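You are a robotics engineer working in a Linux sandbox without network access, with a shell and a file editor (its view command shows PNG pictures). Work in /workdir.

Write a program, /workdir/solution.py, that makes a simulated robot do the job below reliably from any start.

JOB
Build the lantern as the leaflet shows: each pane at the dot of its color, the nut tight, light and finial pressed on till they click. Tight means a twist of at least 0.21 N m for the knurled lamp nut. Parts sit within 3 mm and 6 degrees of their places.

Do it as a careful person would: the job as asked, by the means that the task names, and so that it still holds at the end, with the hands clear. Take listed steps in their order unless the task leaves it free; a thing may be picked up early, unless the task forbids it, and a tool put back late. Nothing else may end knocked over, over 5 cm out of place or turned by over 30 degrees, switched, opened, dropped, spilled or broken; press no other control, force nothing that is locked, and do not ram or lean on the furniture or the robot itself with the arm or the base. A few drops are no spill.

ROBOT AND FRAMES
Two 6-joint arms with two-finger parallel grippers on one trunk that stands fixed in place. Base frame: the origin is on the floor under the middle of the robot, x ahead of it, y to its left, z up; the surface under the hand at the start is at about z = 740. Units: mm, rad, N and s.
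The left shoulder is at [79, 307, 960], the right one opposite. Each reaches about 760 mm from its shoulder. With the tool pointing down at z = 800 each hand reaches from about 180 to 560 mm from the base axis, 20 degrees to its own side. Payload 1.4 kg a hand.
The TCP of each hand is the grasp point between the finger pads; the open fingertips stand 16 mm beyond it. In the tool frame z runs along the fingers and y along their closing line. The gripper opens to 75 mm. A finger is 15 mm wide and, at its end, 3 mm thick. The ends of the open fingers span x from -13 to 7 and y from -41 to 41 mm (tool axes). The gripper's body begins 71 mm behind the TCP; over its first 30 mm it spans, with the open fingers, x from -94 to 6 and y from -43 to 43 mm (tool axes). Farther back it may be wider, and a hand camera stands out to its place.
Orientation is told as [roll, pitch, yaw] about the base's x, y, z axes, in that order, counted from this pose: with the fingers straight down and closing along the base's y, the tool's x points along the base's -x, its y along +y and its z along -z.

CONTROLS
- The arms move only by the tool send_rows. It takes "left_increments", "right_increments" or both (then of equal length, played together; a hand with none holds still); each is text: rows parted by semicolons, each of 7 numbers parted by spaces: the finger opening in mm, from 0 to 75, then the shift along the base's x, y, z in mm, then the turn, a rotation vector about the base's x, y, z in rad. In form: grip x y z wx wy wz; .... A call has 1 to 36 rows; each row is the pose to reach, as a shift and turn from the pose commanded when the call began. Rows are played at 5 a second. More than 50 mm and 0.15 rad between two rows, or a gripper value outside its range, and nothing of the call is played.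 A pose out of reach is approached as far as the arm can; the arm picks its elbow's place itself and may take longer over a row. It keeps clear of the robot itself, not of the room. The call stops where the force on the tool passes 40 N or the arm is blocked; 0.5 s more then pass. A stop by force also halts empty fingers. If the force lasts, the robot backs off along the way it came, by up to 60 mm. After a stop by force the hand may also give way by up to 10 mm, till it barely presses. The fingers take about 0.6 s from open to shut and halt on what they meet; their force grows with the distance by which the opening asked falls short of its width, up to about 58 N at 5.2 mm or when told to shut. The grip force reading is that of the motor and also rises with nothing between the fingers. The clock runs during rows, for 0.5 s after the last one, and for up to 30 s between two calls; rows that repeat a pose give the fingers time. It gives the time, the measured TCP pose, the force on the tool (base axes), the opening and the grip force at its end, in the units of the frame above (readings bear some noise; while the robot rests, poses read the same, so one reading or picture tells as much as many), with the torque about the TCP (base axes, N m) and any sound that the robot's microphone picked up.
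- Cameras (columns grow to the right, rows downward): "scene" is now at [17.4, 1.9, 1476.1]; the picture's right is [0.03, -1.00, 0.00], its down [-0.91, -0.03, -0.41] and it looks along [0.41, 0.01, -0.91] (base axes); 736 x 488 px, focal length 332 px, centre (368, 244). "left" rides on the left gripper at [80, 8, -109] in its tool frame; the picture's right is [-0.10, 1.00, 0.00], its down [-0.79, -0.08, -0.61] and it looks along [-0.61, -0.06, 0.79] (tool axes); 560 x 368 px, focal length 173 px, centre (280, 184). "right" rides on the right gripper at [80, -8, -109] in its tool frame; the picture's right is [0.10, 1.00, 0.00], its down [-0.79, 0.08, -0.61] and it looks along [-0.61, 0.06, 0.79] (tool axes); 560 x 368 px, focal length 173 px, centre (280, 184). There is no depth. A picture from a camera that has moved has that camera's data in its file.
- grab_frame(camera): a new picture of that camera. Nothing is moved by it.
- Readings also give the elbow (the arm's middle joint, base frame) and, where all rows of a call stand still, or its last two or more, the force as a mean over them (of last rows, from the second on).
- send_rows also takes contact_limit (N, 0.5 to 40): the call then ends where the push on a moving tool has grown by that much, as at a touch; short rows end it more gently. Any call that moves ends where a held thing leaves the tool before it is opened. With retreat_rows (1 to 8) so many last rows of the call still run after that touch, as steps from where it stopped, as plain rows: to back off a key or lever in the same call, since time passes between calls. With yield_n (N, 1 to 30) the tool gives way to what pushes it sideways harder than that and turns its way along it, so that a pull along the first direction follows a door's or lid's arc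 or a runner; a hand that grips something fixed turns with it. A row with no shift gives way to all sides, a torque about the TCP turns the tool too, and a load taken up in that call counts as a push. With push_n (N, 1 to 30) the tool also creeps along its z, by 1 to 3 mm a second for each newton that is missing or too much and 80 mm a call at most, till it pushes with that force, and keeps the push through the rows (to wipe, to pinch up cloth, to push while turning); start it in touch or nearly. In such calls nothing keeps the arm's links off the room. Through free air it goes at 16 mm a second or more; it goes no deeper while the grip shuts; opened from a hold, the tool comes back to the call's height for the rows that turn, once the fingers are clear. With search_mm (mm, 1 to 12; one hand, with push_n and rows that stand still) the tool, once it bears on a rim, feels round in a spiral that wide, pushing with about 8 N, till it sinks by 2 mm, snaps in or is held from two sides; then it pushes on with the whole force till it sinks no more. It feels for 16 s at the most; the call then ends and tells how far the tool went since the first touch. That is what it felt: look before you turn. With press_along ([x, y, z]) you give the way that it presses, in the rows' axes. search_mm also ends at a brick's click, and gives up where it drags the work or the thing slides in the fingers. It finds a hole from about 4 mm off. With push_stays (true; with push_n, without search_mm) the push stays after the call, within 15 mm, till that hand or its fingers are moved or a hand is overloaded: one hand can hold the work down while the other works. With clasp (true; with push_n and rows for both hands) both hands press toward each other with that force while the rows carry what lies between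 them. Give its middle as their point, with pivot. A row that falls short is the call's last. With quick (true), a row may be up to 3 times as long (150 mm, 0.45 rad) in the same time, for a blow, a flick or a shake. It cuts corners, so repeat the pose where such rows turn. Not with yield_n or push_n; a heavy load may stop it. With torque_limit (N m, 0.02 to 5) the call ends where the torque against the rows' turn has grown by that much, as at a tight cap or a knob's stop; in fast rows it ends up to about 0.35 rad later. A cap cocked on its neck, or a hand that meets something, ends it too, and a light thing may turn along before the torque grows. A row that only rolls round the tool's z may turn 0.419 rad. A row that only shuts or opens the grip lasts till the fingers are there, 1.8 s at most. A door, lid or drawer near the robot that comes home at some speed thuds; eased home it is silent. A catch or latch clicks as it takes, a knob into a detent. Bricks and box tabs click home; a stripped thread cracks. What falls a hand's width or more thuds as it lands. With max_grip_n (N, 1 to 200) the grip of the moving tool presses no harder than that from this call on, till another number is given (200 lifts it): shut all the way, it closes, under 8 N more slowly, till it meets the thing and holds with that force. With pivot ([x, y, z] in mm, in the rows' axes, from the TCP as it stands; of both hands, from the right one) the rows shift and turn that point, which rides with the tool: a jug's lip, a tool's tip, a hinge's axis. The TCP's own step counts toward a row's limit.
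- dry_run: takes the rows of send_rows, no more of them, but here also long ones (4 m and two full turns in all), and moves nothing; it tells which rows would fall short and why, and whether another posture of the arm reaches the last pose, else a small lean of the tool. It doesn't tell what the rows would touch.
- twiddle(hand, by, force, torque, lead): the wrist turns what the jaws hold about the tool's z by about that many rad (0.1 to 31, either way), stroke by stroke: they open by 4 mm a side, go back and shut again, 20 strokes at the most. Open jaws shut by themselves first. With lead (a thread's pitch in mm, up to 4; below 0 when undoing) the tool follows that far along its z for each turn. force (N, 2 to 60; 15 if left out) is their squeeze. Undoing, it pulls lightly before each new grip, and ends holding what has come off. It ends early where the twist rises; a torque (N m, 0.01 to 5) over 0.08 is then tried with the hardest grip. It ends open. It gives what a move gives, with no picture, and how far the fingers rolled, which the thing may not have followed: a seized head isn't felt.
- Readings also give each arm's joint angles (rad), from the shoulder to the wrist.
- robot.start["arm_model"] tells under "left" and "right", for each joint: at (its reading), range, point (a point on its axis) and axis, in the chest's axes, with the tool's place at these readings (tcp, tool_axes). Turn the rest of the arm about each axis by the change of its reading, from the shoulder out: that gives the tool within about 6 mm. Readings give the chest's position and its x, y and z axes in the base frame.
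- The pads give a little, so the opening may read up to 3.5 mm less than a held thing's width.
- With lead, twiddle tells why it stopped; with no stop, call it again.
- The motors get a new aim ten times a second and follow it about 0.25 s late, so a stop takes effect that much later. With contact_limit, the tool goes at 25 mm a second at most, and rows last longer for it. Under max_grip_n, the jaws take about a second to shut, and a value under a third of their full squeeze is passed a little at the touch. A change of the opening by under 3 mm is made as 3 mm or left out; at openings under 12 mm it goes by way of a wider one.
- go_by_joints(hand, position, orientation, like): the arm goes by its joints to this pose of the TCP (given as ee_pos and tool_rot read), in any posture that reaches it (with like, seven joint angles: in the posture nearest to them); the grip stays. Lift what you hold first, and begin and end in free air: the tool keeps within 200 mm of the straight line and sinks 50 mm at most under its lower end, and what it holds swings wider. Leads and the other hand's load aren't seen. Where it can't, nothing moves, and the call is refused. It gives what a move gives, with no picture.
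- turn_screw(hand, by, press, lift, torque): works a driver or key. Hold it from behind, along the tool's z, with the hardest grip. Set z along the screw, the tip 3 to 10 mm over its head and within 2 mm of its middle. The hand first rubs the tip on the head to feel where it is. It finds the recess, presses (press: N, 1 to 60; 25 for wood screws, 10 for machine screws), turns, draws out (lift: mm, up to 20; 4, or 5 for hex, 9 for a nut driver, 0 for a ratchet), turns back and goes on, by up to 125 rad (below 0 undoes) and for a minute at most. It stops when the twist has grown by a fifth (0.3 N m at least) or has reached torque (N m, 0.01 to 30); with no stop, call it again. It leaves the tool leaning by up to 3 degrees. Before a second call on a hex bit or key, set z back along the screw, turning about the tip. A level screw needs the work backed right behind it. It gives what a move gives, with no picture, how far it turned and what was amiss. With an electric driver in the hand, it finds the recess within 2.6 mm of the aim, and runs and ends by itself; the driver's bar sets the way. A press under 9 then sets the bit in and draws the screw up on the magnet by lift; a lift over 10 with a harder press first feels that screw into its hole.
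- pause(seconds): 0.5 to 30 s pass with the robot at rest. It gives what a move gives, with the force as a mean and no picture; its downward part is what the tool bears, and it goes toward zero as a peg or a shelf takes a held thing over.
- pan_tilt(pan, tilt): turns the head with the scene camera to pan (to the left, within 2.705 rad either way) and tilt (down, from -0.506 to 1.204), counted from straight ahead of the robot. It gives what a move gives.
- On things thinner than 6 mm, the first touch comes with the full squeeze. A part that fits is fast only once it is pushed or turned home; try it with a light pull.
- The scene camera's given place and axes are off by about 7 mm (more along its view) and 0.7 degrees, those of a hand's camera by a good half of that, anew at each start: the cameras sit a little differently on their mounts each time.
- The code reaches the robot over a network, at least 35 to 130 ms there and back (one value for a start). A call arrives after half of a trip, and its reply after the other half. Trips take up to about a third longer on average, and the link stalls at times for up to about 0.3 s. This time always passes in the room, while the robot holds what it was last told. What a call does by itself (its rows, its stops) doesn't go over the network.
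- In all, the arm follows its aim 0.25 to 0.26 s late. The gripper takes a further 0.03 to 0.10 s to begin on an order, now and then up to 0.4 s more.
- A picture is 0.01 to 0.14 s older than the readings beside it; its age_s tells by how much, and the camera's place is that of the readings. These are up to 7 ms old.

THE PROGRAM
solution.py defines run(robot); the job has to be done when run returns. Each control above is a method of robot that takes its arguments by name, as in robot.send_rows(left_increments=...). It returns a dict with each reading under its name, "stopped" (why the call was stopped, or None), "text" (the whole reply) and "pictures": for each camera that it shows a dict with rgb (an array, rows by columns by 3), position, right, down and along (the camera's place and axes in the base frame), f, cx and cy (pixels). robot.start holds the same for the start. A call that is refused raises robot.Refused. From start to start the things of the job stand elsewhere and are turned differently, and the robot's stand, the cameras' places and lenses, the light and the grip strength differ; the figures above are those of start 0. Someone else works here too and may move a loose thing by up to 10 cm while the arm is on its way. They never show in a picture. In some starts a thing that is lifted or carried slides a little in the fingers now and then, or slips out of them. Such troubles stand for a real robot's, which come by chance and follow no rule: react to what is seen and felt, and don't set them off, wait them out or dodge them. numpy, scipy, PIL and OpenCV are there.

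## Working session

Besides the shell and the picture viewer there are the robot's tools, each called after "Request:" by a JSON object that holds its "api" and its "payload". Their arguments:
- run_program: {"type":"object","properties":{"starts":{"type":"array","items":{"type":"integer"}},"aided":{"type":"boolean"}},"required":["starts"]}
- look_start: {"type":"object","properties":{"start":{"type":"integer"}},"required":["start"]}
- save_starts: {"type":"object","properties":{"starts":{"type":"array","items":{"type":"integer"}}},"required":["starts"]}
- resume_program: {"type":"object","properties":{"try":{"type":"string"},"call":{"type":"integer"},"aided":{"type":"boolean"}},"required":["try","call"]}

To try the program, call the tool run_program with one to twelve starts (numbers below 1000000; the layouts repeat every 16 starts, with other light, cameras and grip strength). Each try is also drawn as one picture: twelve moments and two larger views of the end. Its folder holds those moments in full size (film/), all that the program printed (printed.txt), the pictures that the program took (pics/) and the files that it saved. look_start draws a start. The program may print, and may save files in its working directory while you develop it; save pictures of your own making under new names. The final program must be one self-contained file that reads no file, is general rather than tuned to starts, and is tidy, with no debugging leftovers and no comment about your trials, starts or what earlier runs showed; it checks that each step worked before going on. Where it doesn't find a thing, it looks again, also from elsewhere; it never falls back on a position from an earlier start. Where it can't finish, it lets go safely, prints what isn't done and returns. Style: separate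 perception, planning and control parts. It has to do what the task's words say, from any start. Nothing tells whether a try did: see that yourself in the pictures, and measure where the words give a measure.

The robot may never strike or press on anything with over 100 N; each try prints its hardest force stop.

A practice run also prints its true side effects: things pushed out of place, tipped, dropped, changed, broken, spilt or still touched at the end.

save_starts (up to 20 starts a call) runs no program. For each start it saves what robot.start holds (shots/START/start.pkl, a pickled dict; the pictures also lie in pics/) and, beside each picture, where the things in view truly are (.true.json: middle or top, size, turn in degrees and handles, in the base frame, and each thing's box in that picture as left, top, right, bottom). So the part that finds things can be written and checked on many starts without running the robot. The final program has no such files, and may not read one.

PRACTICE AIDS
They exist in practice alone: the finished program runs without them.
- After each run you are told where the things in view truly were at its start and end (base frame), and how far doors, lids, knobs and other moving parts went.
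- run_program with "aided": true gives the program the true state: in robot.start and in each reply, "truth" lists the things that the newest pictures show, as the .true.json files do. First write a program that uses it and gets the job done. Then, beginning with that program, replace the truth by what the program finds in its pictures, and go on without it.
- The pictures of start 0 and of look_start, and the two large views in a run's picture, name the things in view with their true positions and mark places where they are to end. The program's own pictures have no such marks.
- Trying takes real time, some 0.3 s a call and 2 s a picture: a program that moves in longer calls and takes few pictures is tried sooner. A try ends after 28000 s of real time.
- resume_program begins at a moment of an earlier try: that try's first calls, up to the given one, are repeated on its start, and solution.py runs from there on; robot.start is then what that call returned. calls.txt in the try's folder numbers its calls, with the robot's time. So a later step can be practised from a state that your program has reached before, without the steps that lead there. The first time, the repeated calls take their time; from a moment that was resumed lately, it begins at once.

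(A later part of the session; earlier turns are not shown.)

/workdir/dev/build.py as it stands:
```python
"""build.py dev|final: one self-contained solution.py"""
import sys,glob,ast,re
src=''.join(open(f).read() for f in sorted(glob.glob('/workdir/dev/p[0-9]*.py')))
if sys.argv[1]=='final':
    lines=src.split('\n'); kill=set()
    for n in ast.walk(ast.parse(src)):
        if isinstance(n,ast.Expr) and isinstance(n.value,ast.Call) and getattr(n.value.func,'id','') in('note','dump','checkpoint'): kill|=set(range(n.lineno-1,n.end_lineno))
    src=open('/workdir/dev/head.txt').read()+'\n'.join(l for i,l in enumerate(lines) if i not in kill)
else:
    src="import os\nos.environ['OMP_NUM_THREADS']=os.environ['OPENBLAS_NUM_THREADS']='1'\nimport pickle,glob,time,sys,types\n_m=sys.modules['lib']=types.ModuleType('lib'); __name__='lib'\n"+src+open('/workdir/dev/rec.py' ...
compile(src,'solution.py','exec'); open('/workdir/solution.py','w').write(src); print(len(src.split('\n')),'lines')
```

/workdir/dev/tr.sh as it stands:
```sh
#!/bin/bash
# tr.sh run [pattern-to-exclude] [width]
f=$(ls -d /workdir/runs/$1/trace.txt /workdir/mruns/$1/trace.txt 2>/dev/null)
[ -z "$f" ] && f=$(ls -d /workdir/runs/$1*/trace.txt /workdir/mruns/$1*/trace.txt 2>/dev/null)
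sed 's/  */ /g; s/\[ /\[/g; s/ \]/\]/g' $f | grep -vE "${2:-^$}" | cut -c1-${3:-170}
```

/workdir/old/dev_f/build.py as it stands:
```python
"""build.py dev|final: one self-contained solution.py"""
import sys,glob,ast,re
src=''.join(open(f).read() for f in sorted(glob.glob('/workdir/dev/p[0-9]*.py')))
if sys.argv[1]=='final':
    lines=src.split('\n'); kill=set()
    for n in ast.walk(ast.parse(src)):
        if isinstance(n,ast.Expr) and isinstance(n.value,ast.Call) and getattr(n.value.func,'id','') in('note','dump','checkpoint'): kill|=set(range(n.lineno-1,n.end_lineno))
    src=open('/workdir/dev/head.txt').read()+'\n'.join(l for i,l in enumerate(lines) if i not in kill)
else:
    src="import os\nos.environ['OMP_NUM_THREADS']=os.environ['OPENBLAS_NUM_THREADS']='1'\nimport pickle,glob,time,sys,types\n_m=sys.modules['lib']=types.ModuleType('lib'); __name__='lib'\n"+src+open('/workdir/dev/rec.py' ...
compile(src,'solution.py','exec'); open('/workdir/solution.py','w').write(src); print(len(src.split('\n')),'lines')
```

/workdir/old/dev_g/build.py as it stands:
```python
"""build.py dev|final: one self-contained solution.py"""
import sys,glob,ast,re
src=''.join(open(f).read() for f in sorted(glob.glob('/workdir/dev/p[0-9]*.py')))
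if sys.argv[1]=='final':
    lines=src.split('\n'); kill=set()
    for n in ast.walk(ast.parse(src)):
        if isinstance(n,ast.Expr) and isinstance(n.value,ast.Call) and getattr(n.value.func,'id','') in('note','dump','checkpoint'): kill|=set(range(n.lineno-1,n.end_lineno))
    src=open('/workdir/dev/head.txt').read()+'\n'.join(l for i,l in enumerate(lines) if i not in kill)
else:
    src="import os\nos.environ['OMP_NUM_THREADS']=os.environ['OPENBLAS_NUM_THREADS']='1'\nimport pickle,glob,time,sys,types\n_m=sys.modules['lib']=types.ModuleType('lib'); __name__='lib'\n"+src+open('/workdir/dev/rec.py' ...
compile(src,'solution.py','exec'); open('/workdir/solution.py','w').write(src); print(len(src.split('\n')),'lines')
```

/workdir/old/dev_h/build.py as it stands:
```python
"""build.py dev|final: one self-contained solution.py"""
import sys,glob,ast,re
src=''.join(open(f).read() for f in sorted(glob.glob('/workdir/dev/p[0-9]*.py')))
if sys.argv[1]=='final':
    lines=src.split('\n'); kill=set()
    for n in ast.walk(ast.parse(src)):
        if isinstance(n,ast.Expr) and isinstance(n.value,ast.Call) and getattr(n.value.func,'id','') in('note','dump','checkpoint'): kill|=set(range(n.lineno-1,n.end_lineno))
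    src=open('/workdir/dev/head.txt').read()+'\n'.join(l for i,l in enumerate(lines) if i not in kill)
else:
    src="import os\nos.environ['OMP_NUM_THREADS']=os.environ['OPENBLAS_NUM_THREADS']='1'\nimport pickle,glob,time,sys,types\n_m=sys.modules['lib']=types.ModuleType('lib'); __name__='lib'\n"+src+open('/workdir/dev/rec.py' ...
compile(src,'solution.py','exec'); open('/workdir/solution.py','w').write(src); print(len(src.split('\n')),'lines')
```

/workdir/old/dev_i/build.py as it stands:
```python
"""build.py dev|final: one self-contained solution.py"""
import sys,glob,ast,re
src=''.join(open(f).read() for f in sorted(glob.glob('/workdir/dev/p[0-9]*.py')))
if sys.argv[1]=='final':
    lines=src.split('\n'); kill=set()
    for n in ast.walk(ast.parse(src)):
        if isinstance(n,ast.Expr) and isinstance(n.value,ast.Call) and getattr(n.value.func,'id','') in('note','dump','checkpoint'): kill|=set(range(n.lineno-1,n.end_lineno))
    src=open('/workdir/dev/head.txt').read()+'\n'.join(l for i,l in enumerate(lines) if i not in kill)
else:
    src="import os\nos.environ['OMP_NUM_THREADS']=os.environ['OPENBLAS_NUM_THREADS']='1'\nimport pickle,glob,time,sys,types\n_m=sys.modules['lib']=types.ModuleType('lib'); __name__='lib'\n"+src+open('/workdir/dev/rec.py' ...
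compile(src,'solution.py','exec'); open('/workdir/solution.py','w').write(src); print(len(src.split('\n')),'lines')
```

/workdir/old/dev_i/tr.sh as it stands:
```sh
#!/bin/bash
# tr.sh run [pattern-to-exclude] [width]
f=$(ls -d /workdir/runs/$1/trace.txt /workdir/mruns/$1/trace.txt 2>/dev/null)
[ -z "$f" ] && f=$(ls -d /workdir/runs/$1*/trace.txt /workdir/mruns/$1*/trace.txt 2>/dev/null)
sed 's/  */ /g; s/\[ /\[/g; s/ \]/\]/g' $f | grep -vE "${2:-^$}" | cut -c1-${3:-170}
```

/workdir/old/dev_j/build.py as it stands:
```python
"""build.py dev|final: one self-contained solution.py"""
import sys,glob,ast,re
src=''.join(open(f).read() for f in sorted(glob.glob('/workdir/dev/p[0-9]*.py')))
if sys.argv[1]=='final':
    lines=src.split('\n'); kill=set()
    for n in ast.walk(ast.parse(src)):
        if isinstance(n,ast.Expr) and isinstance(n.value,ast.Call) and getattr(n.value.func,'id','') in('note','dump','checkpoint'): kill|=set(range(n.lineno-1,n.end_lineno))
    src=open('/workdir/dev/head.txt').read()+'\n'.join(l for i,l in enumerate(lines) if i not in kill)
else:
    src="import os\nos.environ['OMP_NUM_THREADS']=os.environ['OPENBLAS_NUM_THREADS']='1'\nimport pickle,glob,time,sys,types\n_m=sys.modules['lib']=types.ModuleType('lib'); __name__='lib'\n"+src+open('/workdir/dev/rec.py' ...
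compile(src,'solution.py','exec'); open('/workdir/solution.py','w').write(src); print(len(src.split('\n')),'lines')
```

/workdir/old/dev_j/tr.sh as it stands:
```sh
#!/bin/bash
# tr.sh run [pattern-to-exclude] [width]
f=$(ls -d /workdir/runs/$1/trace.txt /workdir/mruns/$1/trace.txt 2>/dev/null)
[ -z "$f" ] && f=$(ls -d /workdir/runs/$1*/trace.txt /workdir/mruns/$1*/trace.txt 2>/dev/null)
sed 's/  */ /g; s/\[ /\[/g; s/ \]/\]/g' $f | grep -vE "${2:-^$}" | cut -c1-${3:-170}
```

Request:
{"api": "run_program", "payload": {"starts": [113,114,115,116,117,118,119,120,121,122,123,127]}}

```text
start 113: the program ran to its end; ended at 1251 s after 700 calls; force stops 0; side effects: none; picture: runs/040_start113/film.png
truly, at the start (base frame, mm): diffuser tube middle [473.0, -449.0, 770.0], turned -84.0 degrees; lantern post middle [475.0, 232.0, 807.0], turned -87.0 degrees; lantern post middle [478.0, 184.0, 807.0], turned -87.0 degrees; lantern post middle [481.0, 136.0, 807.0], turned -87.0 degrees; lantern post middle [523.0, 235.0, 807.0], turned -87.0 degrees; lantern post middle [526.0, 187.0, 807.0], turned -87.0 degrees; lantern post middle [529.0, 139.0, 807.0], turned -87.0 degrees; red resin pane middle [483.0, -275.0, 793.0], turned 0.0 degrees; orange resin pane middle [482.0, -173.0, 793.0], turned 0.0 degrees; yellow resin pane middle [483.0, -343.0, 793.0], turned 0.0 degrees; green resin pane middle [483.0, -241.0, 793.0], turned 0.0 degrees; blue resin pane middle [483.0, -309.0, 793.0], turned 0.0 degrees; purple resin pane middle [482.0, -207.0, 793.0], turned 0.0 degrees; lantern roof middle [329.0, 199.0, 751.0], turned -18.0 degrees; roof cap middle [586.0, -361.0, 745.0], turned 127.0 degrees; resin bead middle [277.0, -59.0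, 749.0], turned 76.0 degrees
truly, at the end (base frame, mm): lantern post middle [358.0, -73.0, 807.0], turned -150.0 degrees; lantern post middle [476.0, -73.0, 807.0], turned -30.0 degrees; lantern post middle [418.0, -107.0, 807.0], turned -90.0 degrees; lantern post middle [417.0, 29.0, 807.0], turned -30.0 degrees; lantern post middle [359.0, -5.0, 807.0], turned -90.0 degrees; green resin pane middle [388.0, 11.0, 811.0], turned 30.0 degrees; blue resin pane middle [358.0, -39.0, 811.0], turned 90.0 degrees; purple resin pane middle [388.0, -90.0, 811.0], turned -30.0 degrees; lantern roof middle [417.0, -39.0, 871.0], turned -30.0 degrees; roof cap middle [417.0, -39.0, 887.0], turned -172.0 degrees; resin bead middle [417.0, -39.0, 912.0], turned 20.0 degrees; knurled lamp nut middle [417.0, -39.0, 897.0], turned -73.0 degrees; brass finial middle [417.0, -39.0, 937.0], turned -112.0 degrees; minute hand middle [346.0, 585.0, 759.0], turned -90.0 degrees; hour hand middle [336.0, 623.0, 759.0], turned -90.0 degrees; peg board middle [342.0, 635.0, 749.0], turned -90.0 degrees
done: light
done: tube
done: post
done: pane
done: roof
done: cap
done: nut
done: bead
done: finial
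the lantern is built

start 114: the program ran to its end; ended at 1259 s after 658 calls; force stops 0; side effects: none; picture: runs/040_start114/film.png
truly, at the start (base frame, mm): diffuser tube middle [236.0, -234.0, 770.0], turned -177.0 degrees; lantern post middle [491.0, 266.0, 807.0], turned -98.0 degrees; lantern post middle [484.0, 218.0, 807.0], turned -98.0 degrees; lantern post middle [476.0, 171.0, 807.0], turned -98.0 degrees; lantern post middle [538.0, 259.0, 807.0], turned -98.0 degrees; lantern post middle [531.0, 211.0, 807.0], turned -98.0 degrees; lantern post middle [524.0, 164.0, 807.0], turned -98.0 degrees; red resin pane middle [452.0, -266.0, 793.0], turned 19.0 degrees; orange resin pane middle [420.0, -170.0, 793.0], turned 19.0 degrees; yellow resin pane middle [474.0, -330.0, 793.0], turned 19.0 degrees; green resin pane middle [442.0, -234.0, 793.0], turned 19.0 degrees; blue resin pane middle [463.0, -298.0, 793.0], turned 19.0 degrees; purple resin pane middle [431.0, -202.0, 793.0], turned 19.0 degrees; lantern roof middle [319.0, 281.0, 751.0], turned 162.0 degrees; roof cap middle [591.0, 22.0, 745.0], turned 167.0 degrees; resin bead middle [370.0, -415.0, 749.0], turned 154.0 degrees
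truly, at the end (base frame, mm): lantern post middle [475.0, -24.0, 807.0], turned -150.0 degrees; lantern post middle [416.0, -58.0, 807.0], turned -90.0 degrees; lantern post middle [357.0, -24.0, 807.0], turned -150.0 degrees; lantern post middle [416.0, 78.0, 807.0], turned -30.0 degrees; lantern post middle [357.0, 44.0, 807.0], turned -90.0 degrees; red resin pane middle [446.0, -42.0, 811.0], turned 30.0 degrees; green resin pane middle [386.0, 60.0, 811.0], turned 30.0 degrees; blue resin pane middle [357.0, 9.0, 811.0], turned 90.0 degrees; purple resin pane middle [387.0, -42.0, 811.0], turned -30.0 degrees; lantern roof middle [416.0, 10.0, 871.0], turned 150.0 degrees; roof cap middle [416.0, 10.0, 887.0], turned 131.0 degrees; resin bead middle [416.0, 10.0, 912.0], turned -158.0 degrees; knurled lamp nut middle [416.0, 10.0, 897.0], turned 32.0 degrees; brass finial middle [416.0, 10.0, 937.0], turned -127.0 degrees; center cap middle [316.0, 599.0, 761.0], turned -90.0 degrees; minute hand middle [346.0, 635.0, 759.0], turned -90.0 degrees
done: light
done: tube
done: post
done: pane
done: roof
done: cap
done: nut
trouble: the bead is not where it was
done: bead
done: finial
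the lantern is built

start 115: the program ran to its end; ended at 1305 s after 693 calls; force stops 0; side effects: none; picture: runs/040_start115/film.png
truly, at the start (base frame, mm): diffuser tube middle [256.0, 72.0, 770.0], turned 62.0 degrees; lantern post middle [456.0, 362.0, 807.0], turned -78.0 degrees; lantern post middle [466.0, 316.0, 807.0], turned -78.0 degrees; lantern post middle [476.0, 269.0, 807.0], turned -78.0 degrees; lantern post middle [503.0, 373.0, 807.0], turned -78.0 degrees; lantern post middle [513.0, 326.0, 807.0], turned -78.0 degrees; lantern post middle [523.0, 279.0, 807.0], turned -78.0 degrees; red resin pane middle [533.0, -238.0, 793.0], turned 20.0 degrees; orange resin pane middle [498.0, -142.0, 793.0], turned 20.0 degrees; yellow resin pane middle [555.0, -303.0, 793.0], turned 20.0 degrees; green resin pane middle [521.0, -206.0, 793.0], turned 20.0 degrees; blue resin pane middle [544.0, -270.0, 793.0], turned 20.0 degrees; purple resin pane middle [510.0, -174.0, 793.0], turned 20.0 degrees; lantern roof middle [307.0, 418.0, 751.0], turned 118.0 degrees; roof cap middle [329.0, -203.0, 745.0], turned 118.0 degrees; resin bead middle [264.0, 162.0, 749.0], turned -143.0 degrees
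truly, at the end (base frame, mm): lantern post middle [475.0, 26.0, 807.0], turned -150.0 degrees; lantern post middle [358.0, 94.0, 807.0], turned -90.0 degrees; lantern post middle [417.0, -8.0, 807.0], turned -90.0 degrees; lantern post middle [358.0, 26.0, 807.0], turned -31.0 degrees; lantern post middle [417.0, 129.0, 807.0], turned -150.0 degrees; red resin pane middle [446.0, 9.0, 811.0], turned 30.0 degrees; green resin pane middle [387.0, 111.0, 811.0], turned 31.0 degrees; blue resin pane middle [357.0, 60.0, 811.0], turned 90.0 degrees; purple resin pane middle [387.0, 9.0, 811.0], turned -30.0 degrees; lantern roof middle [417.0, 61.0, 871.0], turned 30.0 degrees; roof cap middle [416.0, 60.0, 887.0], turned 147.0 degrees; resin bead middle [416.0, 60.0, 912.0], turned -120.0 degrees; knurled lamp nut middle [416.0, 60.0, 897.0], turned -25.0 degrees; brass finial middle [416.0, 60.0, 937.0], turned -123.0 degrees; center cap middle [316.0, 649.0, 761.0], turned -90.0 degrees; post holder middle [493.0, 320.0, 752.0], turned -78.0 degrees
done: light
done: tube
done: post
done: pane
done: roof
done: cap
done: nut
done: bead
done: finial
the lantern is built

start 116: the program ran to its end; ended at 1260 s after 651 calls; force stops 0; side effects: none; picture: runs/040_start116/film.png
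truly, at the start (base frame, mm): diffuser tube middle [591.0, 133.0, 770.0], turned -160.0 degrees; lantern post middle [543.0, 358.0, 807.0], turned -125.0 degrees; lantern post middle [515.0, 319.0, 807.0], turned -125.0 degrees; lantern post middle [488.0, 280.0, 807.0], turned -125.0 degrees; lantern post middle [582.0, 331.0, 807.0], turned -125.0 degrees; lantern post middle [555.0, 292.0, 807.0], turned -125.0 degrees; lantern post middle [527.0, 252.0, 807.0], turned -125.0 degrees; red resin pane middle [502.0, -149.0, 793.0], turned 1.0 degrees; orange resin pane middle [500.0, -48.0, 793.0], turned 1.0 degrees; yellow resin pane middle [504.0, -217.0, 793.0], turned 1.0 degrees; green resin pane middle [501.0, -115.0, 793.0], turned 1.0 degrees; blue resin pane middle [503.0, -183.0, 793.0], turned 1.0 degrees; purple resin pane middle [500.0, -82.0, 793.0], turned 1.0 degrees; lantern roof middle [350.0, 362.0, 751.0], turned -175.0 degrees; roof cap middle [369.0, -280.0, 745.0], turned 77.0 degrees; resin bead middle [233.0, -187.0, 749.0], turned -109.0 degrees
truly, at the end (base frame, mm): lantern post middle [418.0, 180.0, 807.0], turned -150.0 degrees; lantern post middle [477.0, 79.0, 807.0], turned -150.0 degrees; lantern post middle [359.0, 146.0, 807.0], turned 150.0 degrees; lantern post middle [359.0, 77.0, 807.0], turned -150.0 degrees; lantern post middle [418.0, 44.0, 807.0], turned -90.0 degrees; red resin pane middle [448.0, 62.0, 811.0], turned 30.0 degrees; blue resin pane middle [359.0, 111.0, 811.0], turned 90.0 degrees; purple resin pane middle [389.0, 60.0, 811.0], turned -30.0 degrees; lantern roof middle [418.0, 112.0, 871.0], turned 90.0 degrees; roof cap middle [418.0, 112.0, 887.0], turned 121.0 degrees; resin bead middle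 [418.0, 111.0, 912.0], turned -159.0 degrees; knurled lamp nut middle [418.0, 112.0, 897.0], turned -54.0 degrees; brass finial middle [418.0, 112.0, 937.0], turned -126.0 degrees; post holder middle [537.0, 305.0, 752.0], turned -125.0 degrees
done: light
done: tube
done: post
done: pane
done: roof
done: cap
done: nut
done: bead
done: finial
the lantern is built

start 117: the program ran to its end; ended at 1262 s after 665 calls; force stops 0; side effects: none; picture: runs/040_start117/film.png
truly, at the start (base frame, mm): diffuser tube middle [574.0, -101.0, 770.0], turned -59.0 degrees; lantern post middle [541.0, 192.0, 807.0], turned -88.0 degrees; lantern post middle [543.0, 144.0, 807.0], turned -88.0 degrees; lantern post middle [545.0, 96.0, 807.0], turned -88.0 degrees; lantern post middle [588.0, 194.0, 807.0], turned -88.0 degrees; lantern post middle [590.0, 146.0, 807.0], turned -88.0 degrees; lantern post middle [592.0, 98.0, 807.0], turned -88.0 degrees; red resin pane middle [520.0, -265.0, 793.0], turned 4.0 degrees; orange resin pane middle [514.0, -163.0, 793.0], turned 4.0 degrees; yellow resin pane middle [525.0, -333.0, 793.0], turned 4.0 degrees; green resin pane middle [518.0, -231.0, 793.0], turned 4.0 degrees; blue resin pane middle [523.0, -299.0, 793.0], turned 4.0 degrees; purple resin pane middle [516.0, -197.0, 793.0], turned 4.0 degrees; lantern roof middle [342.0, 292.0, 751.0], turned 21.0 degrees; roof cap middle [282.0, -360.0, 745.0], turned -90.0 degrees; resin bead middle [291.0, -141.0, 749.0], turned -10.0 degrees
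truly, at the end (base frame, mm): lantern post middle [417.0, -58.0, 807.0], turned -90.0 degrees; lantern post middle [359.0, 44.0, 807.0], turned -90.0 degrees; lantern post middle [476.0, -24.0, 807.0], turned -30.0 degrees; lantern post middle [358.0, -24.0, 807.0], turned -30.0 degrees; lantern post middle [418.0, 79.0, 807.0], turned -150.0 degrees; red resin pane middle [446.0, -41.0, 811.0], turned 30.0 degrees; green resin pane middle [388.0, 61.0, 811.0], turned 30.0 degrees; blue resin pane middle [358.0, 10.0, 811.0], turned 90.0 degrees; purple resin pane middle [388.0, -41.0, 811.0], turned -30.0 degrees; lantern roof middle [417.0, 10.0, 871.0], turned -30.0 degrees; roof cap middle [417.0, 10.0, 887.0], turned 0.0 degrees; resin bead middle [417.0, 10.0, 912.0], turned -10.0 degrees; knurled lamp nut middle [417.0, 10.0, 897.0], turned -31.0 degrees; brass finial middle [417.0, 10.0, 937.0], turned -119.0 degrees; minute hand middle [346.0, 635.0, 759.0], turned -90.0 degrees; hour hand middle [336.0, 673.0, 759.0], turned -90.0 degrees
done: light
done: tube
done: post
done: pane
done: roof
done: cap
done: nut
done: bead
done: finial
the lantern is built

start 118: the program ran to its end; ended at 1286 s after 713 calls; force stops 0; side effects: none; picture: runs/040_start118/film.png
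truly, at the start (base frame, mm): diffuser tube middle [270.0, -396.0, 770.0], turned -165.0 degrees; lantern post middle [473.0, 252.0, 807.0], turned -54.0 degrees; lantern post middle [501.0, 213.0, 807.0], turned -54.0 degrees; lantern post middle [529.0, 174.0, 807.0], turned -54.0 degrees; lantern post middle [512.0, 280.0, 807.0], turned -54.0 degrees; lantern post middle [540.0, 241.0, 807.0], turned -54.0 degrees; lantern post middle [568.0, 202.0, 807.0], turned -54.0 degrees; red resin pane middle [519.0, -269.0, 793.0], turned -3.0 degrees; orange resin pane middle [525.0, -167.0, 793.0], turned -3.0 degrees; yellow resin pane middle [515.0, -337.0, 793.0], turned -3.0 degrees; green resin pane middle [521.0, -235.0, 793.0], turned -3.0 degrees; blue resin pane middle [517.0, -303.0, 793.0], turned -3.0 degrees; purple resin pane middle [523.0, -201.0, 793.0], turned -3.0 degrees; lantern roof middle [308.0, 264.0, 751.0], turned -111.0 degrees; roof cap middle [250.0, -14.0, 745.0], turned -58.0 degrees; resin bead middle [283.0, -77.0, 749.0], turned -164.0 degrees
truly, at the end (base frame, mm): lantern post middle [357.0, -24.0, 807.0], turned -30.0 degrees; lantern post middle [475.0, -23.0, 807.0], turned -30.0 degrees; lantern post middle [417.0, -57.0, 807.0], turned -90.0 degrees; lantern post middle [416.0, 79.0, 807.0], turned -150.0 degrees; lantern post middle [357.0, 44.0, 807.0], turned -90.0 degrees; red resin pane middle [447.0, -41.0, 811.0], turned 30.0 degrees; blue resin pane middle [358.0, 10.0, 811.0], turned 90.0 degrees; purple resin pane middle [387.0, -41.0, 811.0], turned -30.0 degrees; lantern roof middle [416.0, 10.0, 871.0], turned -150.0 degrees; roof cap middle [416.0, 11.0, 887.0], turned -74.0 degrees; resin bead middle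 [417.0, 11.0, 912.0], turned 137.0 degrees; knurled lamp nut middle [416.0, 11.0, 897.0], turned 35.0 degrees; brass finial middle [416.0, 11.0, 937.0], turned -109.0 degrees; minute hand middle [346.0, 635.0, 759.0], turned -90.0 degrees; hour hand middle [336.0, 673.0, 759.0], turned -90.0 degrees; peg board middle [342.0, 685.0, 749.0], turned -90.0 degrees
done: light
done: tube
trouble: the posts stand the other way round
trouble: the base is not where it was
done: post
done: pane
done: roof
done: cap
done: nut
done: bead
done: finial
the lantern is built

start 119: the program ran to its end; ended at 1055 s after 600 calls; force stops 0; side effects: none; picture: runs/040_start119/film.png
truly, at the start (base frame, mm): diffuser tube middle [276.0, -320.0, 770.0], turned -83.0 degrees; lantern post middle [510.0, 283.0, 807.0], turned -83.0 degrees; lantern post middle [516.0, 236.0, 807.0], turned -83.0 degrees; lantern post middle [522.0, 188.0, 807.0], turned -83.0 degrees; lantern post middle [558.0, 289.0, 807.0], turned -83.0 degrees; lantern post middle [564.0, 242.0, 807.0], turned -83.0 degrees; lantern post middle [569.0, 194.0, 807.0], turned -83.0 degrees; red resin pane middle [468.0, -262.0, 793.0], turned 3.0 degrees; orange resin pane middle [462.0, -160.0, 793.0], turned 3.0 degrees; yellow resin pane middle [472.0, -330.0, 793.0], turned 3.0 degrees; green resin pane middle [466.0, -228.0, 793.0], turned 3.0 degrees; blue resin pane middle [470.0, -296.0, 793.0], turned 3.0 degrees; purple resin pane middle [464.0, -194.0, 793.0], turned 3.0 degrees; lantern roof middle [351.0, 284.0, 751.0], turned -29.0 degrees; roof cap middle [576.0, -291.0, 745.0], turned -161.0 degrees; resin bead middle [226.0, -19.0, 749.0], turned -107.0 degrees
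truly, at the end (base frame, mm): diffuser tube middle [419.0, 13.0, 810.0], turned 24.0 degrees; lantern post middle [477.0, -22.0, 807.0], turned -150.0 degrees; lantern post middle [477.0, 46.0, 807.0], turned -90.0 degrees; lantern post middle [359.0, 46.0, 807.0], turned -90.0 degrees; lantern post middle [418.0, -56.0, 807.0], turned -90.0 degrees; lantern post middle [359.0, -22.0, 807.0], turned -150.0 degrees; lantern post middle [418.0, 80.0, 807.0], turned -150.0 degrees; red resin pane middle [468.0, -262.0, 793.0], turned 3.0 degrees; orange resin pane middle [477.0, 12.0, 811.0], turned 89.0 degrees; yellow resin pane middle [447.0, 64.0, 811.0], turned 150.0 degrees; green resin pane middle [397.0, -277.0, 742.0], turned -4.0 degrees; blue resin pane middle [470.0, -296.0, 793.0], turned 3.0 degrees; purple resin pane middle [389.0, -39.0, 811.0], turned -30.0 degrees; lantern roof middle [351.0, 284.0, 751.0], turned -29.0 degrees; roof cap middle [576.0, -291.0, 745.0], turned -161.0 degrees; resin bead middle [226.0, -19.0, 749.0], turned -107.0 degrees
done: light
done: tube
done: post
trouble: the pane does not go in
trouble: the pane is not where it was
trouble: no hand can bring a pane to its place
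trouble: no hand can bring a pane to its place
trouble: no hand can bring a pane to its place
trouble: no hand can bring a pane to its place
stopped: too many troubles at one step
not done: pane, pane, pane, roof, cap, nut, bead, finial, tightening the nut

start 120: the program ran to its end; ended at 1245 s after 651 calls; force stops 0; side effects: none; picture: runs/040_start120/film.png
truly, at the start (base frame, mm): diffuser tube middle [262.0, -131.0, 770.0], turned -43.0 degrees; lantern post middle [524.0, 339.0, 807.0], turned -103.0 degrees; lantern post middle [513.0, 292.0, 807.0], turned -103.0 degrees; lantern post middle [502.0, 245.0, 807.0], turned -103.0 degrees; lantern post middle [571.0, 328.0, 807.0], turned -103.0 degrees; lantern post middle [560.0, 281.0, 807.0], turned -103.0 degrees; lantern post middle [549.0, 234.0, 807.0], turned -103.0 degrees; red resin pane middle [441.0, -237.0, 793.0], turned 2.0 degrees; orange resin pane middle [438.0, -135.0, 793.0], turned 2.0 degrees; yellow resin pane middle [443.0, -305.0, 793.0], turned 2.0 degrees; green resin pane middle [440.0, -203.0, 793.0], turned 2.0 degrees; blue resin pane middle [442.0, -271.0, 793.0], turned 2.0 degrees; purple resin pane middle [439.0, -169.0, 793.0], turned 2.0 degrees; lantern roof middle [331.0, 303.0, 751.0], turned -128.0 degrees; roof cap middle [627.0, -200.0, 745.0], turned -39.0 degrees; resin bead middle [292.0, 124.0, 749.0], turned 146.0 degrees
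truly, at the end (base frame, mm): lantern post middle [358.0, 93.0, 807.0], turned -90.0 degrees; lantern post middle [476.0, 26.0, 807.0], turned -150.0 degrees; lantern post middle [417.0, 128.0, 807.0], turned -150.0 degrees; lantern post middle [358.0, 25.0, 807.0], turned -150.0 degrees; lantern post middle [417.0, -9.0, 807.0], turned -90.0 degrees; red resin pane middle [447.0, 8.0, 811.0], turned 30.0 degrees; green resin pane middle [387.0, 110.0, 811.0], turned 30.0 degrees; blue resin pane middle [358.0, 59.0, 811.0], turned 90.0 degrees; purple resin pane middle [387.0, 8.0, 811.0], turned -30.0 degrees; lantern roof middle [417.0, 60.0, 871.0], turned 149.0 degrees; roof cap middle [417.0, 60.0, 887.0], turned -9.0 degrees; resin bead middle [417.0, 60.0, 912.0], turned -156.0 degrees; knurled lamp nut middle [417.0, 59.0, 897.0], turned 76.0 degrees; brass finial middle [417.0, 59.0, 937.0], turned -132.0 degrees; pane holder middle [441.0, -220.0, 752.0], turned -88.0 degrees; post holder middle [539.0, 287.0, 752.0], turned -103.0 degrees
done: light
done: tube
done: post
done: pane
done: roof
done: cap
done: nut
done: bead
done: finial
the lantern is built

start 121: the program ran to its end; ended at 1240 s after 672 calls; force stops 0; side effects: none; picture: runs/040_start121/film.png
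truly, at the start (base frame, mm): diffuser tube middle [600.0, -141.0, 770.0], turned -160.0 degrees; lantern post middle [480.0, 268.0, 807.0], turned -105.0 degrees; lantern post middle [468.0, 222.0, 807.0], turned -105.0 degrees; lantern post middle [455.0, 175.0, 807.0], turned -105.0 degrees; lantern post middle [526.0, 256.0, 807.0], turned -105.0 degrees; lantern post middle [514.0, 210.0, 807.0], turned -105.0 degrees; lantern post middle [502.0, 163.0, 807.0], turned -105.0 degrees; red resin pane middle [495.0, -302.0, 793.0], turned 0.0 degrees; orange resin pane middle [495.0, -200.0, 793.0], turned 0.0 degrees; yellow resin pane middle [495.0, -370.0, 793.0], turned 0.0 degrees; green resin pane middle [495.0, -268.0, 793.0], turned 0.0 degrees; blue resin pane middle [495.0, -336.0, 793.0], turned 0.0 degrees; purple resin pane middle [495.0, -234.0, 793.0], turned 0.0 degrees; lantern roof middle [317.0, 225.0, 751.0], turned -81.0 degrees; roof cap middle [402.0, -215.0, 745.0], turned 62.0 degrees; resin bead middle [341.0, -221.0, 749.0], turned 55.0 degrees
truly, at the end (base frame, mm): lantern post middle [417.0, 29.0, 807.0], turned -30.0 degrees; lantern post middle [359.0, -73.0, 807.0], turned -150.0 degrees; lantern post middle [418.0, -107.0, 807.0], turned -90.0 degrees; lantern post middle [476.0, -73.0, 807.0], turned -150.0 degrees; lantern post middle [358.0, -5.0, 807.0], turned -90.0 degrees; green resin pane middle [388.0, 12.0, 811.0], turned 30.0 degrees; blue resin pane middle [358.0, -39.0, 811.0], turned 90.0 degrees; purple resin pane middle [388.0, -90.0, 811.0], turned -29.0 degrees; lantern roof middle [417.0, -39.0, 871.0], turned -90.0 degrees; roof cap middle [418.0, -39.0, 887.0], turned 92.0 degrees; resin bead middle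 [417.0, -39.0, 912.0], turned 83.0 degrees; knurled lamp nut middle [417.0, -39.0, 897.0], turned -13.0 degrees; brass finial middle [417.0, -39.0, 937.0], turned -123.0 degrees; center cap middle [316.0, 549.0, 761.0], turned -90.0 degrees; minute hand middle [346.0, 585.0, 759.0], turned -90.0 degrees; hour hand middle [336.0, 623.0, 759.0], turned -90.0 degrees
done: light
done: tube
done: post
done: pane
done: roof
done: cap
done: nut
done: bead
done: finial
the lantern is built

start 122: the program ran to its end; ended at 1355 s after 692 calls; force stops 0; side effects: none; picture: runs/040_start122/film.png
truly, at the start (base frame, mm): diffuser tube middle [200.0, -137.0, 770.0], turned 112.0 degrees; lantern post middle [473.0, 183.0, 807.0], turned -115.0 degrees; lantern post middle [452.0, 140.0, 807.0], turned -115.0 degrees; lantern post middle [432.0, 96.0, 807.0], turned -115.0 degrees; lantern post middle [516.0, 163.0, 807.0], turned -115.0 degrees; lantern post middle [496.0, 119.0, 807.0], turned -115.0 degrees; lantern post middle [475.0, 76.0, 807.0], turned -115.0 degrees; red resin pane middle [504.0, -329.0, 793.0], turned 12.0 degrees; orange resin pane middle [482.0, -229.0, 793.0], turned 12.0 degrees; yellow resin pane middle [518.0, -396.0, 793.0], turned 12.0 degrees; green resin pane middle [497.0, -296.0, 793.0], turned 12.0 degrees; blue resin pane middle [511.0, -362.0, 793.0], turned 12.0 degrees; purple resin pane middle [489.0, -263.0, 793.0], turned 12.0 degrees; lantern roof middle [301.0, 263.0, 751.0], turned -86.0 degrees; roof cap middle [188.0, -348.0, 745.0], turned 111.0 degrees; resin bead middle [276.0, -436.0, 749.0], turned 15.0 degrees
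truly, at the end (base frame, mm): lantern post middle [307.0, -56.0, 807.0], turned 150.0 degrees; lantern post middle [367.0, -157.0, 807.0], turned -89.0 degrees; lantern post middle [425.0, -55.0, 807.0], turned 151.0 degrees; lantern post middle [366.0, -21.0, 807.0], turned -149.0 degrees; lantern post middle [308.0, -124.0, 807.0], turned -149.0 degrees; lantern post middle [426.0, -123.0, 807.0], turned -149.0 degrees; green resin pane middle [336.0, -39.0, 811.0], turned 31.0 degrees; blue resin pane middle [307.0, -91.0, 811.0], turned 91.0 degrees; purple resin pane middle [337.0, -141.0, 811.0], turned -29.0 degrees; lantern roof middle [366.0, -89.0, 871.0], turned -89.0 degrees; roof cap middle [366.0, -89.0, 887.0], turned 137.0 degrees; resin bead middle [367.0, -89.0, 912.0], turned 111.0 degrees; knurled lamp nut middle [366.0, -89.0, 897.0], turned -133.0 degrees; brass finial middle [366.0, -89.0, 937.0], turned -127.0 degrees; minute hand middle [296.0, 535.0, 759.0], turned -90.0 degrees; hour hand middle [286.0, 573.0, 759.0], turned -90.0 degrees
done: light
done: tube
done: post
done: pane
done: roof
trouble: the cap has left the right hand
trouble: the cap has left the right hand
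done: cap
done: nut
done: bead
done: finial
the lantern is built

start 123: the program ran to its end; ended at 1521 s after 807 calls; force stops 0; side effects: none; picture: runs/040_start123/film.png
truly, at the start (base frame, mm): diffuser tube middle [296.0, 39.0, 770.0], turned -24.0 degrees; lantern post middle [491.0, 360.0, 807.0], turned -77.0 degrees; lantern post middle [501.0, 313.0, 807.0], turned -77.0 degrees; lantern post middle [512.0, 266.0, 807.0], turned -77.0 degrees; lantern post middle [537.0, 370.0, 807.0], turned -77.0 degrees; lantern post middle [548.0, 323.0, 807.0], turned -77.0 degrees; lantern post middle [559.0, 277.0, 807.0], turned -77.0 degrees; red resin pane middle [526.0, -182.0, 793.0], turned 9.0 degrees; orange resin pane middle [511.0, -81.0, 793.0], turned 9.0 degrees; yellow resin pane middle [536.0, -249.0, 793.0], turned 9.0 degrees; green resin pane middle [521.0, -148.0, 793.0], turned 9.0 degrees; blue resin pane middle [531.0, -215.0, 793.0], turned 9.0 degrees; purple resin pane middle [516.0, -114.0, 793.0], turned 9.0 degrees; lantern roof middle [330.0, 353.0, 751.0], turned 20.0 degrees; roof cap middle [646.0, -122.0, 745.0], turned 47.0 degrees; resin bead middle [301.0, 180.0, 749.0], turned -14.0 degrees
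truly, at the end (base frame, mm): lantern post middle [528.0, 78.0, 807.0], turned -149.0 degrees; lantern post middle [468.0, 179.0, 807.0], turned -149.0 degrees; lantern post middle [470.0, 43.0, 807.0], turned -90.0 degrees; lantern post middle [410.0, 145.0, 807.0], turned -89.0 degrees; lantern post middle [410.0, 76.0, 807.0], turned -149.0 degrees; red resin pane middle [499.0, 60.0, 811.0], turned 31.0 degrees; green resin pane middle [439.0, 162.0, 811.0], turned 30.0 degrees; blue resin pane middle [410.0, 110.0, 811.0], turned 91.0 degrees; purple resin pane middle [440.0, 60.0, 811.0], turned 151.0 degrees; lantern roof middle [469.0, 112.0, 871.0], turned -30.0 degrees; roof cap middle [469.0, 111.0, 887.0], turned 77.0 degrees; resin bead middle [469.0, 111.0, 912.0], turned -13.0 degrees; knurled lamp nut middle [469.0, 111.0, 897.0], turned 40.0 degrees; brass finial middle [469.0, 111.0, 937.0], turned -106.0 degrees; post holder middle [527.0, 317.0, 752.0], turned -77.0 degrees
done: light
done: tube
done: post
done: pane
trouble: the roof is not where it was
done: roof
done: cap
done: nut
done: bead
done: finial
the lantern is built

start 127: the program ran to its end; ended at 1082 s after 574 calls; force stops 0; side effects: none; picture: runs/040_start127/film.png
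truly, at the start (base frame, mm): diffuser tube middle [608.0, -266.0, 770.0], turned 54.0 degrees; lantern post middle [472.0, 250.0, 807.0], turned -91.0 degrees; lantern post middle [471.0, 202.0, 807.0], turned -91.0 degrees; lantern post middle [470.0, 154.0, 807.0], turned -91.0 degrees; lantern post middle [520.0, 249.0, 807.0], turned -91.0 degrees; lantern post middle [519.0, 201.0, 807.0], turned -91.0 degrees; lantern post middle [518.0, 153.0, 807.0], turned -91.0 degrees; red resin pane middle [495.0, -302.0, 793.0], turned 0.0 degrees; orange resin pane middle [495.0, -200.0, 793.0], turned 0.0 degrees; yellow resin pane middle [495.0, -370.0, 793.0], turned 0.0 degrees; green resin pane middle [495.0, -268.0, 793.0], turned 0.0 degrees; blue resin pane middle [495.0, -336.0, 793.0], turned 0.0 degrees; purple resin pane middle [495.0, -234.0, 793.0], turned 0.0 degrees; lantern roof middle [315.0, 186.0, 751.0], turned -134.0 degrees; roof cap middle [262.0, -329.0, 745.0], turned -134.0 degrees; resin bead middle [234.0, -67.0, 749.0], turned 173.0 degrees
truly, at the end (base frame, mm): lantern post middle [359.0, -74.0, 807.0], turned -149.0 degrees; lantern post middle [476.0, -4.0, 807.0], turned -89.0 degrees; lantern post middle [476.0, -72.0, 807.0], turned -29.0 degrees; lantern post middle [418.0, -107.0, 807.0], turned -89.0 degrees; lantern post middle [416.0, 29.0, 807.0], turned -29.0 degrees; lantern post middle [358.0, -5.0, 807.0], turned -89.0 degrees; yellow resin pane middle [446.0, 12.0, 811.0], turned -30.0 degrees; green resin pane middle [387.0, 12.0, 811.0], turned 31.0 degrees; blue resin pane middle [358.0, -39.0, 811.0], turned 91.0 degrees; purple resin pane middle [388.0, -90.0, 811.0], turned -29.0 degrees; lantern roof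 middle [417.0, -39.0, 871.0], turned -149.0 degrees; roof cap middle [417.0, -39.0, 887.0], turned -125.0 degrees; resin bead middle [417.0, -39.0, 912.0], turned -127.0 degrees; knurled lamp nut middle [417.0, -39.0, 897.0], turned 69.0 degrees; brass finial middle [417.0, -39.0, 937.0], turned -113.0 degrees; minute hand middle [346.0, 585.0, 759.0], turned -90.0 degrees
done: light
done: tube
done: post
done: pane
done: roof
done: cap
done: nut
done: bead
done: finial
the lantern is built
```

View /workdir/runs/040_start119/film.png

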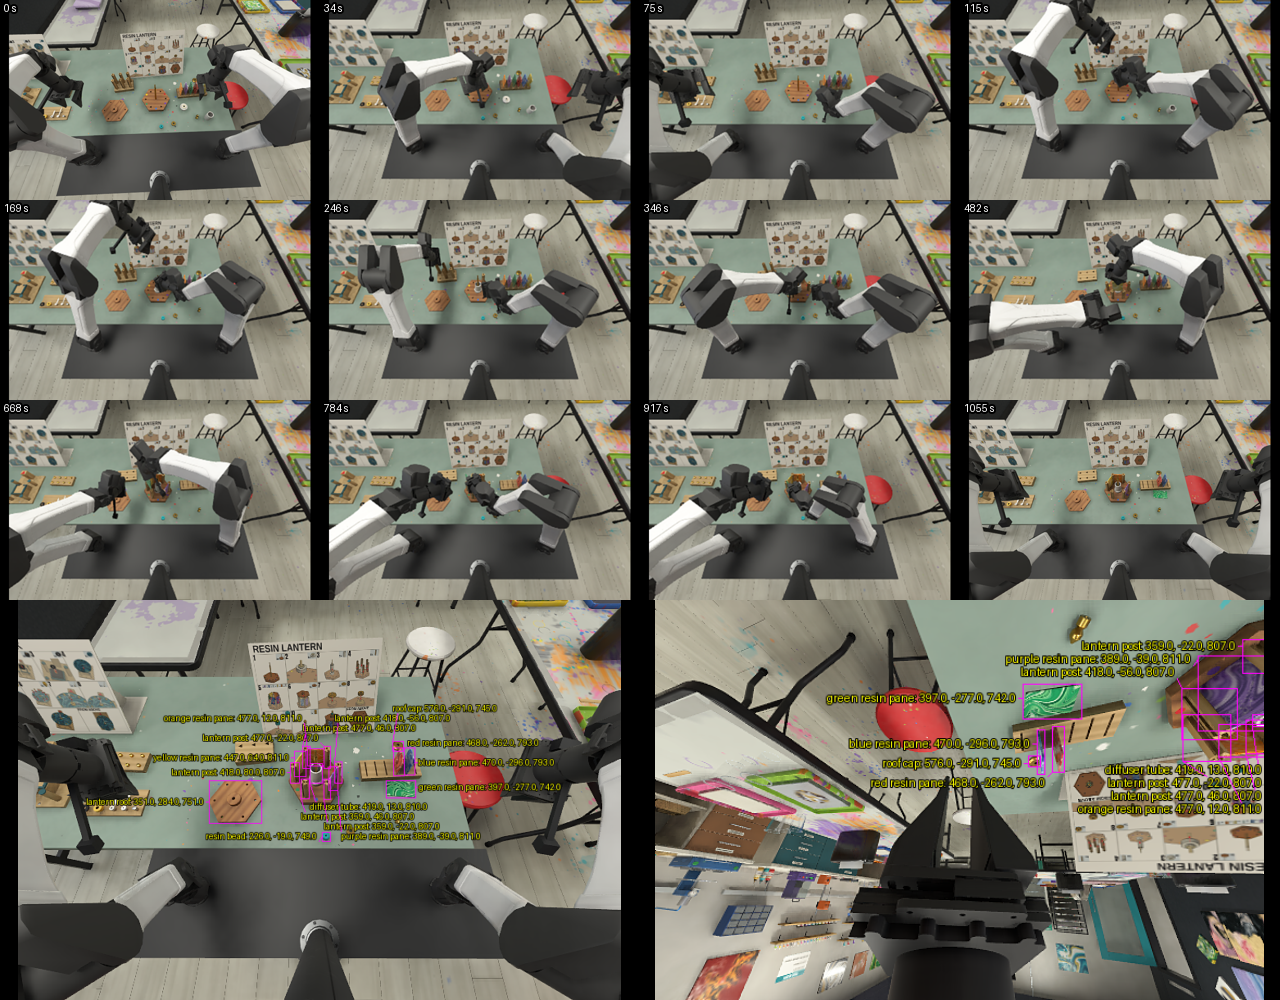

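```bash
cd /workdir; cp solution.py old/final_040.py; ls runs/040_start119 runs/040_start119/film; ls runs/040_start119/pics | tail -30; wc -l runs/040_start119/calls.txt; sed -n '380,400p' runs/040_start119/calls.txt | cut -c1-220
```

```text
runs/040_start119:
calls.txt
film
film.png
pics
printed.txt
solution.py

runs/040_start119/film:
00_0s.png
01_34s.png
02_75s.png
03_115s.png
04_169s.png
05_246s.png
06_346s.png
07_482s.png
08_668s.png
09_784s.png
10_917s.png
11_1055s.png
612_left.json
612_left.png
615_right.json
615_right.png
616_left.json
616_left.png
620_right.json
620_right.png
621_left.json
621_left.png
627_right.json
627_right.png
628_left.json
628_left.png
632_right.json
632_right.png
633_left.json
633_left.png
638_right.json
638_right.png
639_left.json
639_left.png
644_right.json
644_right.png
645_left.json
645_left.png
648_right.json
648_right.png
650_right.json
650_right.png
600 runs/040_start119/calls.txt
380 684.4 s send_rows
381 686.6 s send_rows
382 688.7 s send_rows
383 690.9 s send_rows
384 691.0 s grab_frame
385 691.0 s grab_frame
386 694.4 s send_rows
387 696.5 s send_rows
388 698.7 s send_rows
389 700.9 s send_rows
390 703.0 s send_rows
391 703.1 s grab_frame
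392 703.2 s grab_frame
393 706.5 s send_rows
394 708.6 s send_rows
395 710.8 s send_rows
396 713.0 s send_rows
397 715.1 s send_rows
398 715.2 s grab_frame
399 715.2 s grab_frame
400 717.4 s send_rows
```

```bash
cd /workdir; python dev/build.py dev
```

```text
2781 lines
```

Request:
{"api": "run_program", "payload": {"starts": [119]}}

```text
start 119: the program ran to its end; ended at 1233 s after 673 calls; force stops 0; side effects: none; picture: runs/041_start119/film.png
truly, at the start (base frame, mm): diffuser tube middle [276.0, -320.0, 770.0], turned -83.0 degrees; lantern post middle [510.0, 283.0, 807.0], turned -83.0 degrees; lantern post middle [516.0, 236.0, 807.0], turned -83.0 degrees; lantern post middle [522.0, 188.0, 807.0], turned -83.0 degrees; lantern post middle [558.0, 289.0, 807.0], turned -83.0 degrees; lantern post middle [564.0, 242.0, 807.0], turned -83.0 degrees; lantern post middle [569.0, 194.0, 807.0], turned -83.0 degrees; red resin pane middle [468.0, -262.0, 793.0], turned 3.0 degrees; orange resin pane middle [462.0, -160.0, 793.0], turned 3.0 degrees; yellow resin pane middle [472.0, -330.0, 793.0], turned 3.0 degrees; green resin pane middle [466.0, -228.0, 793.0], turned 3.0 degrees; blue resin pane middle [470.0, -296.0, 793.0], turned 3.0 degrees; purple resin pane middle [464.0, -194.0, 793.0], turned 3.0 degrees; lantern roof middle [351.0, 284.0, 751.0], turned -29.0 degrees; roof cap middle [576.0, -291.0, 745.0], turned -161.0 degrees; resin bead middle [226.0, -19.0, 749.0], turned -107.0 degrees
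truly, at the end (base frame, mm): lantern post middle [476.0, -23.0, 807.0], turned -150.0 degrees; lantern post middle [358.0, 44.0, 807.0], turned -90.0 degrees; lantern post middle [418.0, -58.0, 807.0], turned -90.0 degrees; lantern post middle [358.0, -24.0, 807.0], turned -150.0 degrees; lantern post middle [417.0, 79.0, 807.0], turned -150.0 degrees; red resin pane middle [447.0, -40.0, 811.0], turned 30.0 degrees; blue resin pane middle [358.0, 10.0, 811.0], turned 90.0 degrees; purple resin pane middle [389.0, -41.0, 811.0], turned -29.0 degrees; lantern roof middle [417.0, 11.0, 871.0], turned -89.0 degrees; roof cap middle [417.0, 11.0, 887.0], turned -114.0 degrees; resin bead middle [416.0, 10.0, 912.0], turned -169.0 degrees; knurled lamp nut middle [417.0, 11.0, 897.0], turned -37.0 degrees; brass finial middle [417.0, 11.0, 937.0], turned -117.0 degrees; minute hand middle [346.0, 635.0, 759.0], turned -90.0 degrees; pane holder middle [467.0, -245.0, 752.0], turned -87.0 degrees; hour hand middle [336.0, 673.0, 759.0], turned -90.0 degrees
done: light
done: tube
done: post
done: pane
done: roof
trouble: the cap has left the right hand
done: cap
done: nut
done: bead
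done: finial
the lantern is built
```

```bash
cd /workdir; python dev/build.py final; cmp solution.py old/final_040.py; cat runs/040_start119/pics/612_left.json; ls runs/040_start119/pics/*.png | sed 's/.*\///; s/.png//' | tr '\n' ' ' | cut -c1200-; dev/tr.sh 041_start119 'settle' 170 | sed -n '/MOVE carry pane/,/MOVE carry roof/p' | grep -E "MOVE|blocked|TROUBLE"
```

```text
2665 lines
{"position": [343.7, -135.3, 822.3], "right": [0.9822, 0.1847, 0.0355], "down": [-0.0767, 0.221, 0.9723], "along": [0.1718, -0.9577, 0.2312], "f": 173.2, "cx": 280.0, "cy": 184.0, "age_s": 0.036}right 354_left 362_right 363_left 367_right 368_left 373_right 374_left 376_right 378_right 384_right 385_left 389_right 390_left 395_right 396_left 399_right 401_right 406_right 407_left 414_right 415_left 423_right 424_left 431_right 432_left 439_right 440_left 446_right 447_left 455_right 456_left 460_right 461_left 466_right 467_left 474_right 475_left 482_right 483_left 486_right 487_left 495_right 496_left 502_right 503_left 508_right 509_left 514_right 515_left 519_right 520_left 522_right 523_left 527_right 528_left 536_right 537_left 545_right 546_left 548_right 549_left 555_right 556_left 558_right 559_left 563_right 564_left 569_right 570_left 575_right 576_left 581_right 582_left 585_right 586_left 590_right 591_left 595_right 596_left 602_right 603_left 608_right 609_left 611_right 612_left 615_right 616_left 620_right 621_left 627_right 628_left 632_right 633_left 638_right 639_left 644_right 645_left 648_right 650_right 
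[248] MOVE carry pane right 3.25 tilt 25.0 from [469.95 -333.18 746.] to [350.33 10.43 764.] stage clock 414.3
[271] MOVE carry pane left 1.03 tilt 25.0 from [351.56 9.07 764.] to [440.01 59.87 764.] clock 460.4
[306] MOVE carry pane right 1.84 tilt 45.0 from [454.86 -161.9 746.] to [468.05 9.92 764.] clock 525.0
[331] MOVE carry pane right 1.42 tilt 25.0 from [457.86 -196.97 746.] to [380.98 -41.41 764.] clock 570.6
[366] MOVE carry pane right 0.73 tilt 25.0 from [463.2 -231.74 746.] to [380.82 59.47 764.] clock 630.4
[389] MOVE carry pane right 0.72 tilt 25.0 from [466.37 -299.53 746.] to [352.24 8.99 764.] clock 673.2
[409] MOVE carry pane right 0.63 tilt 25.0 from [463.67 -262.87 746.] to [440.11 -41.26 764.] clock 711.8
[430] MOVE carry roof left 0.33 tilt 30.0 from [345.76 283.59 740.] to [410.73 8.74 860.] clock 748.2
```

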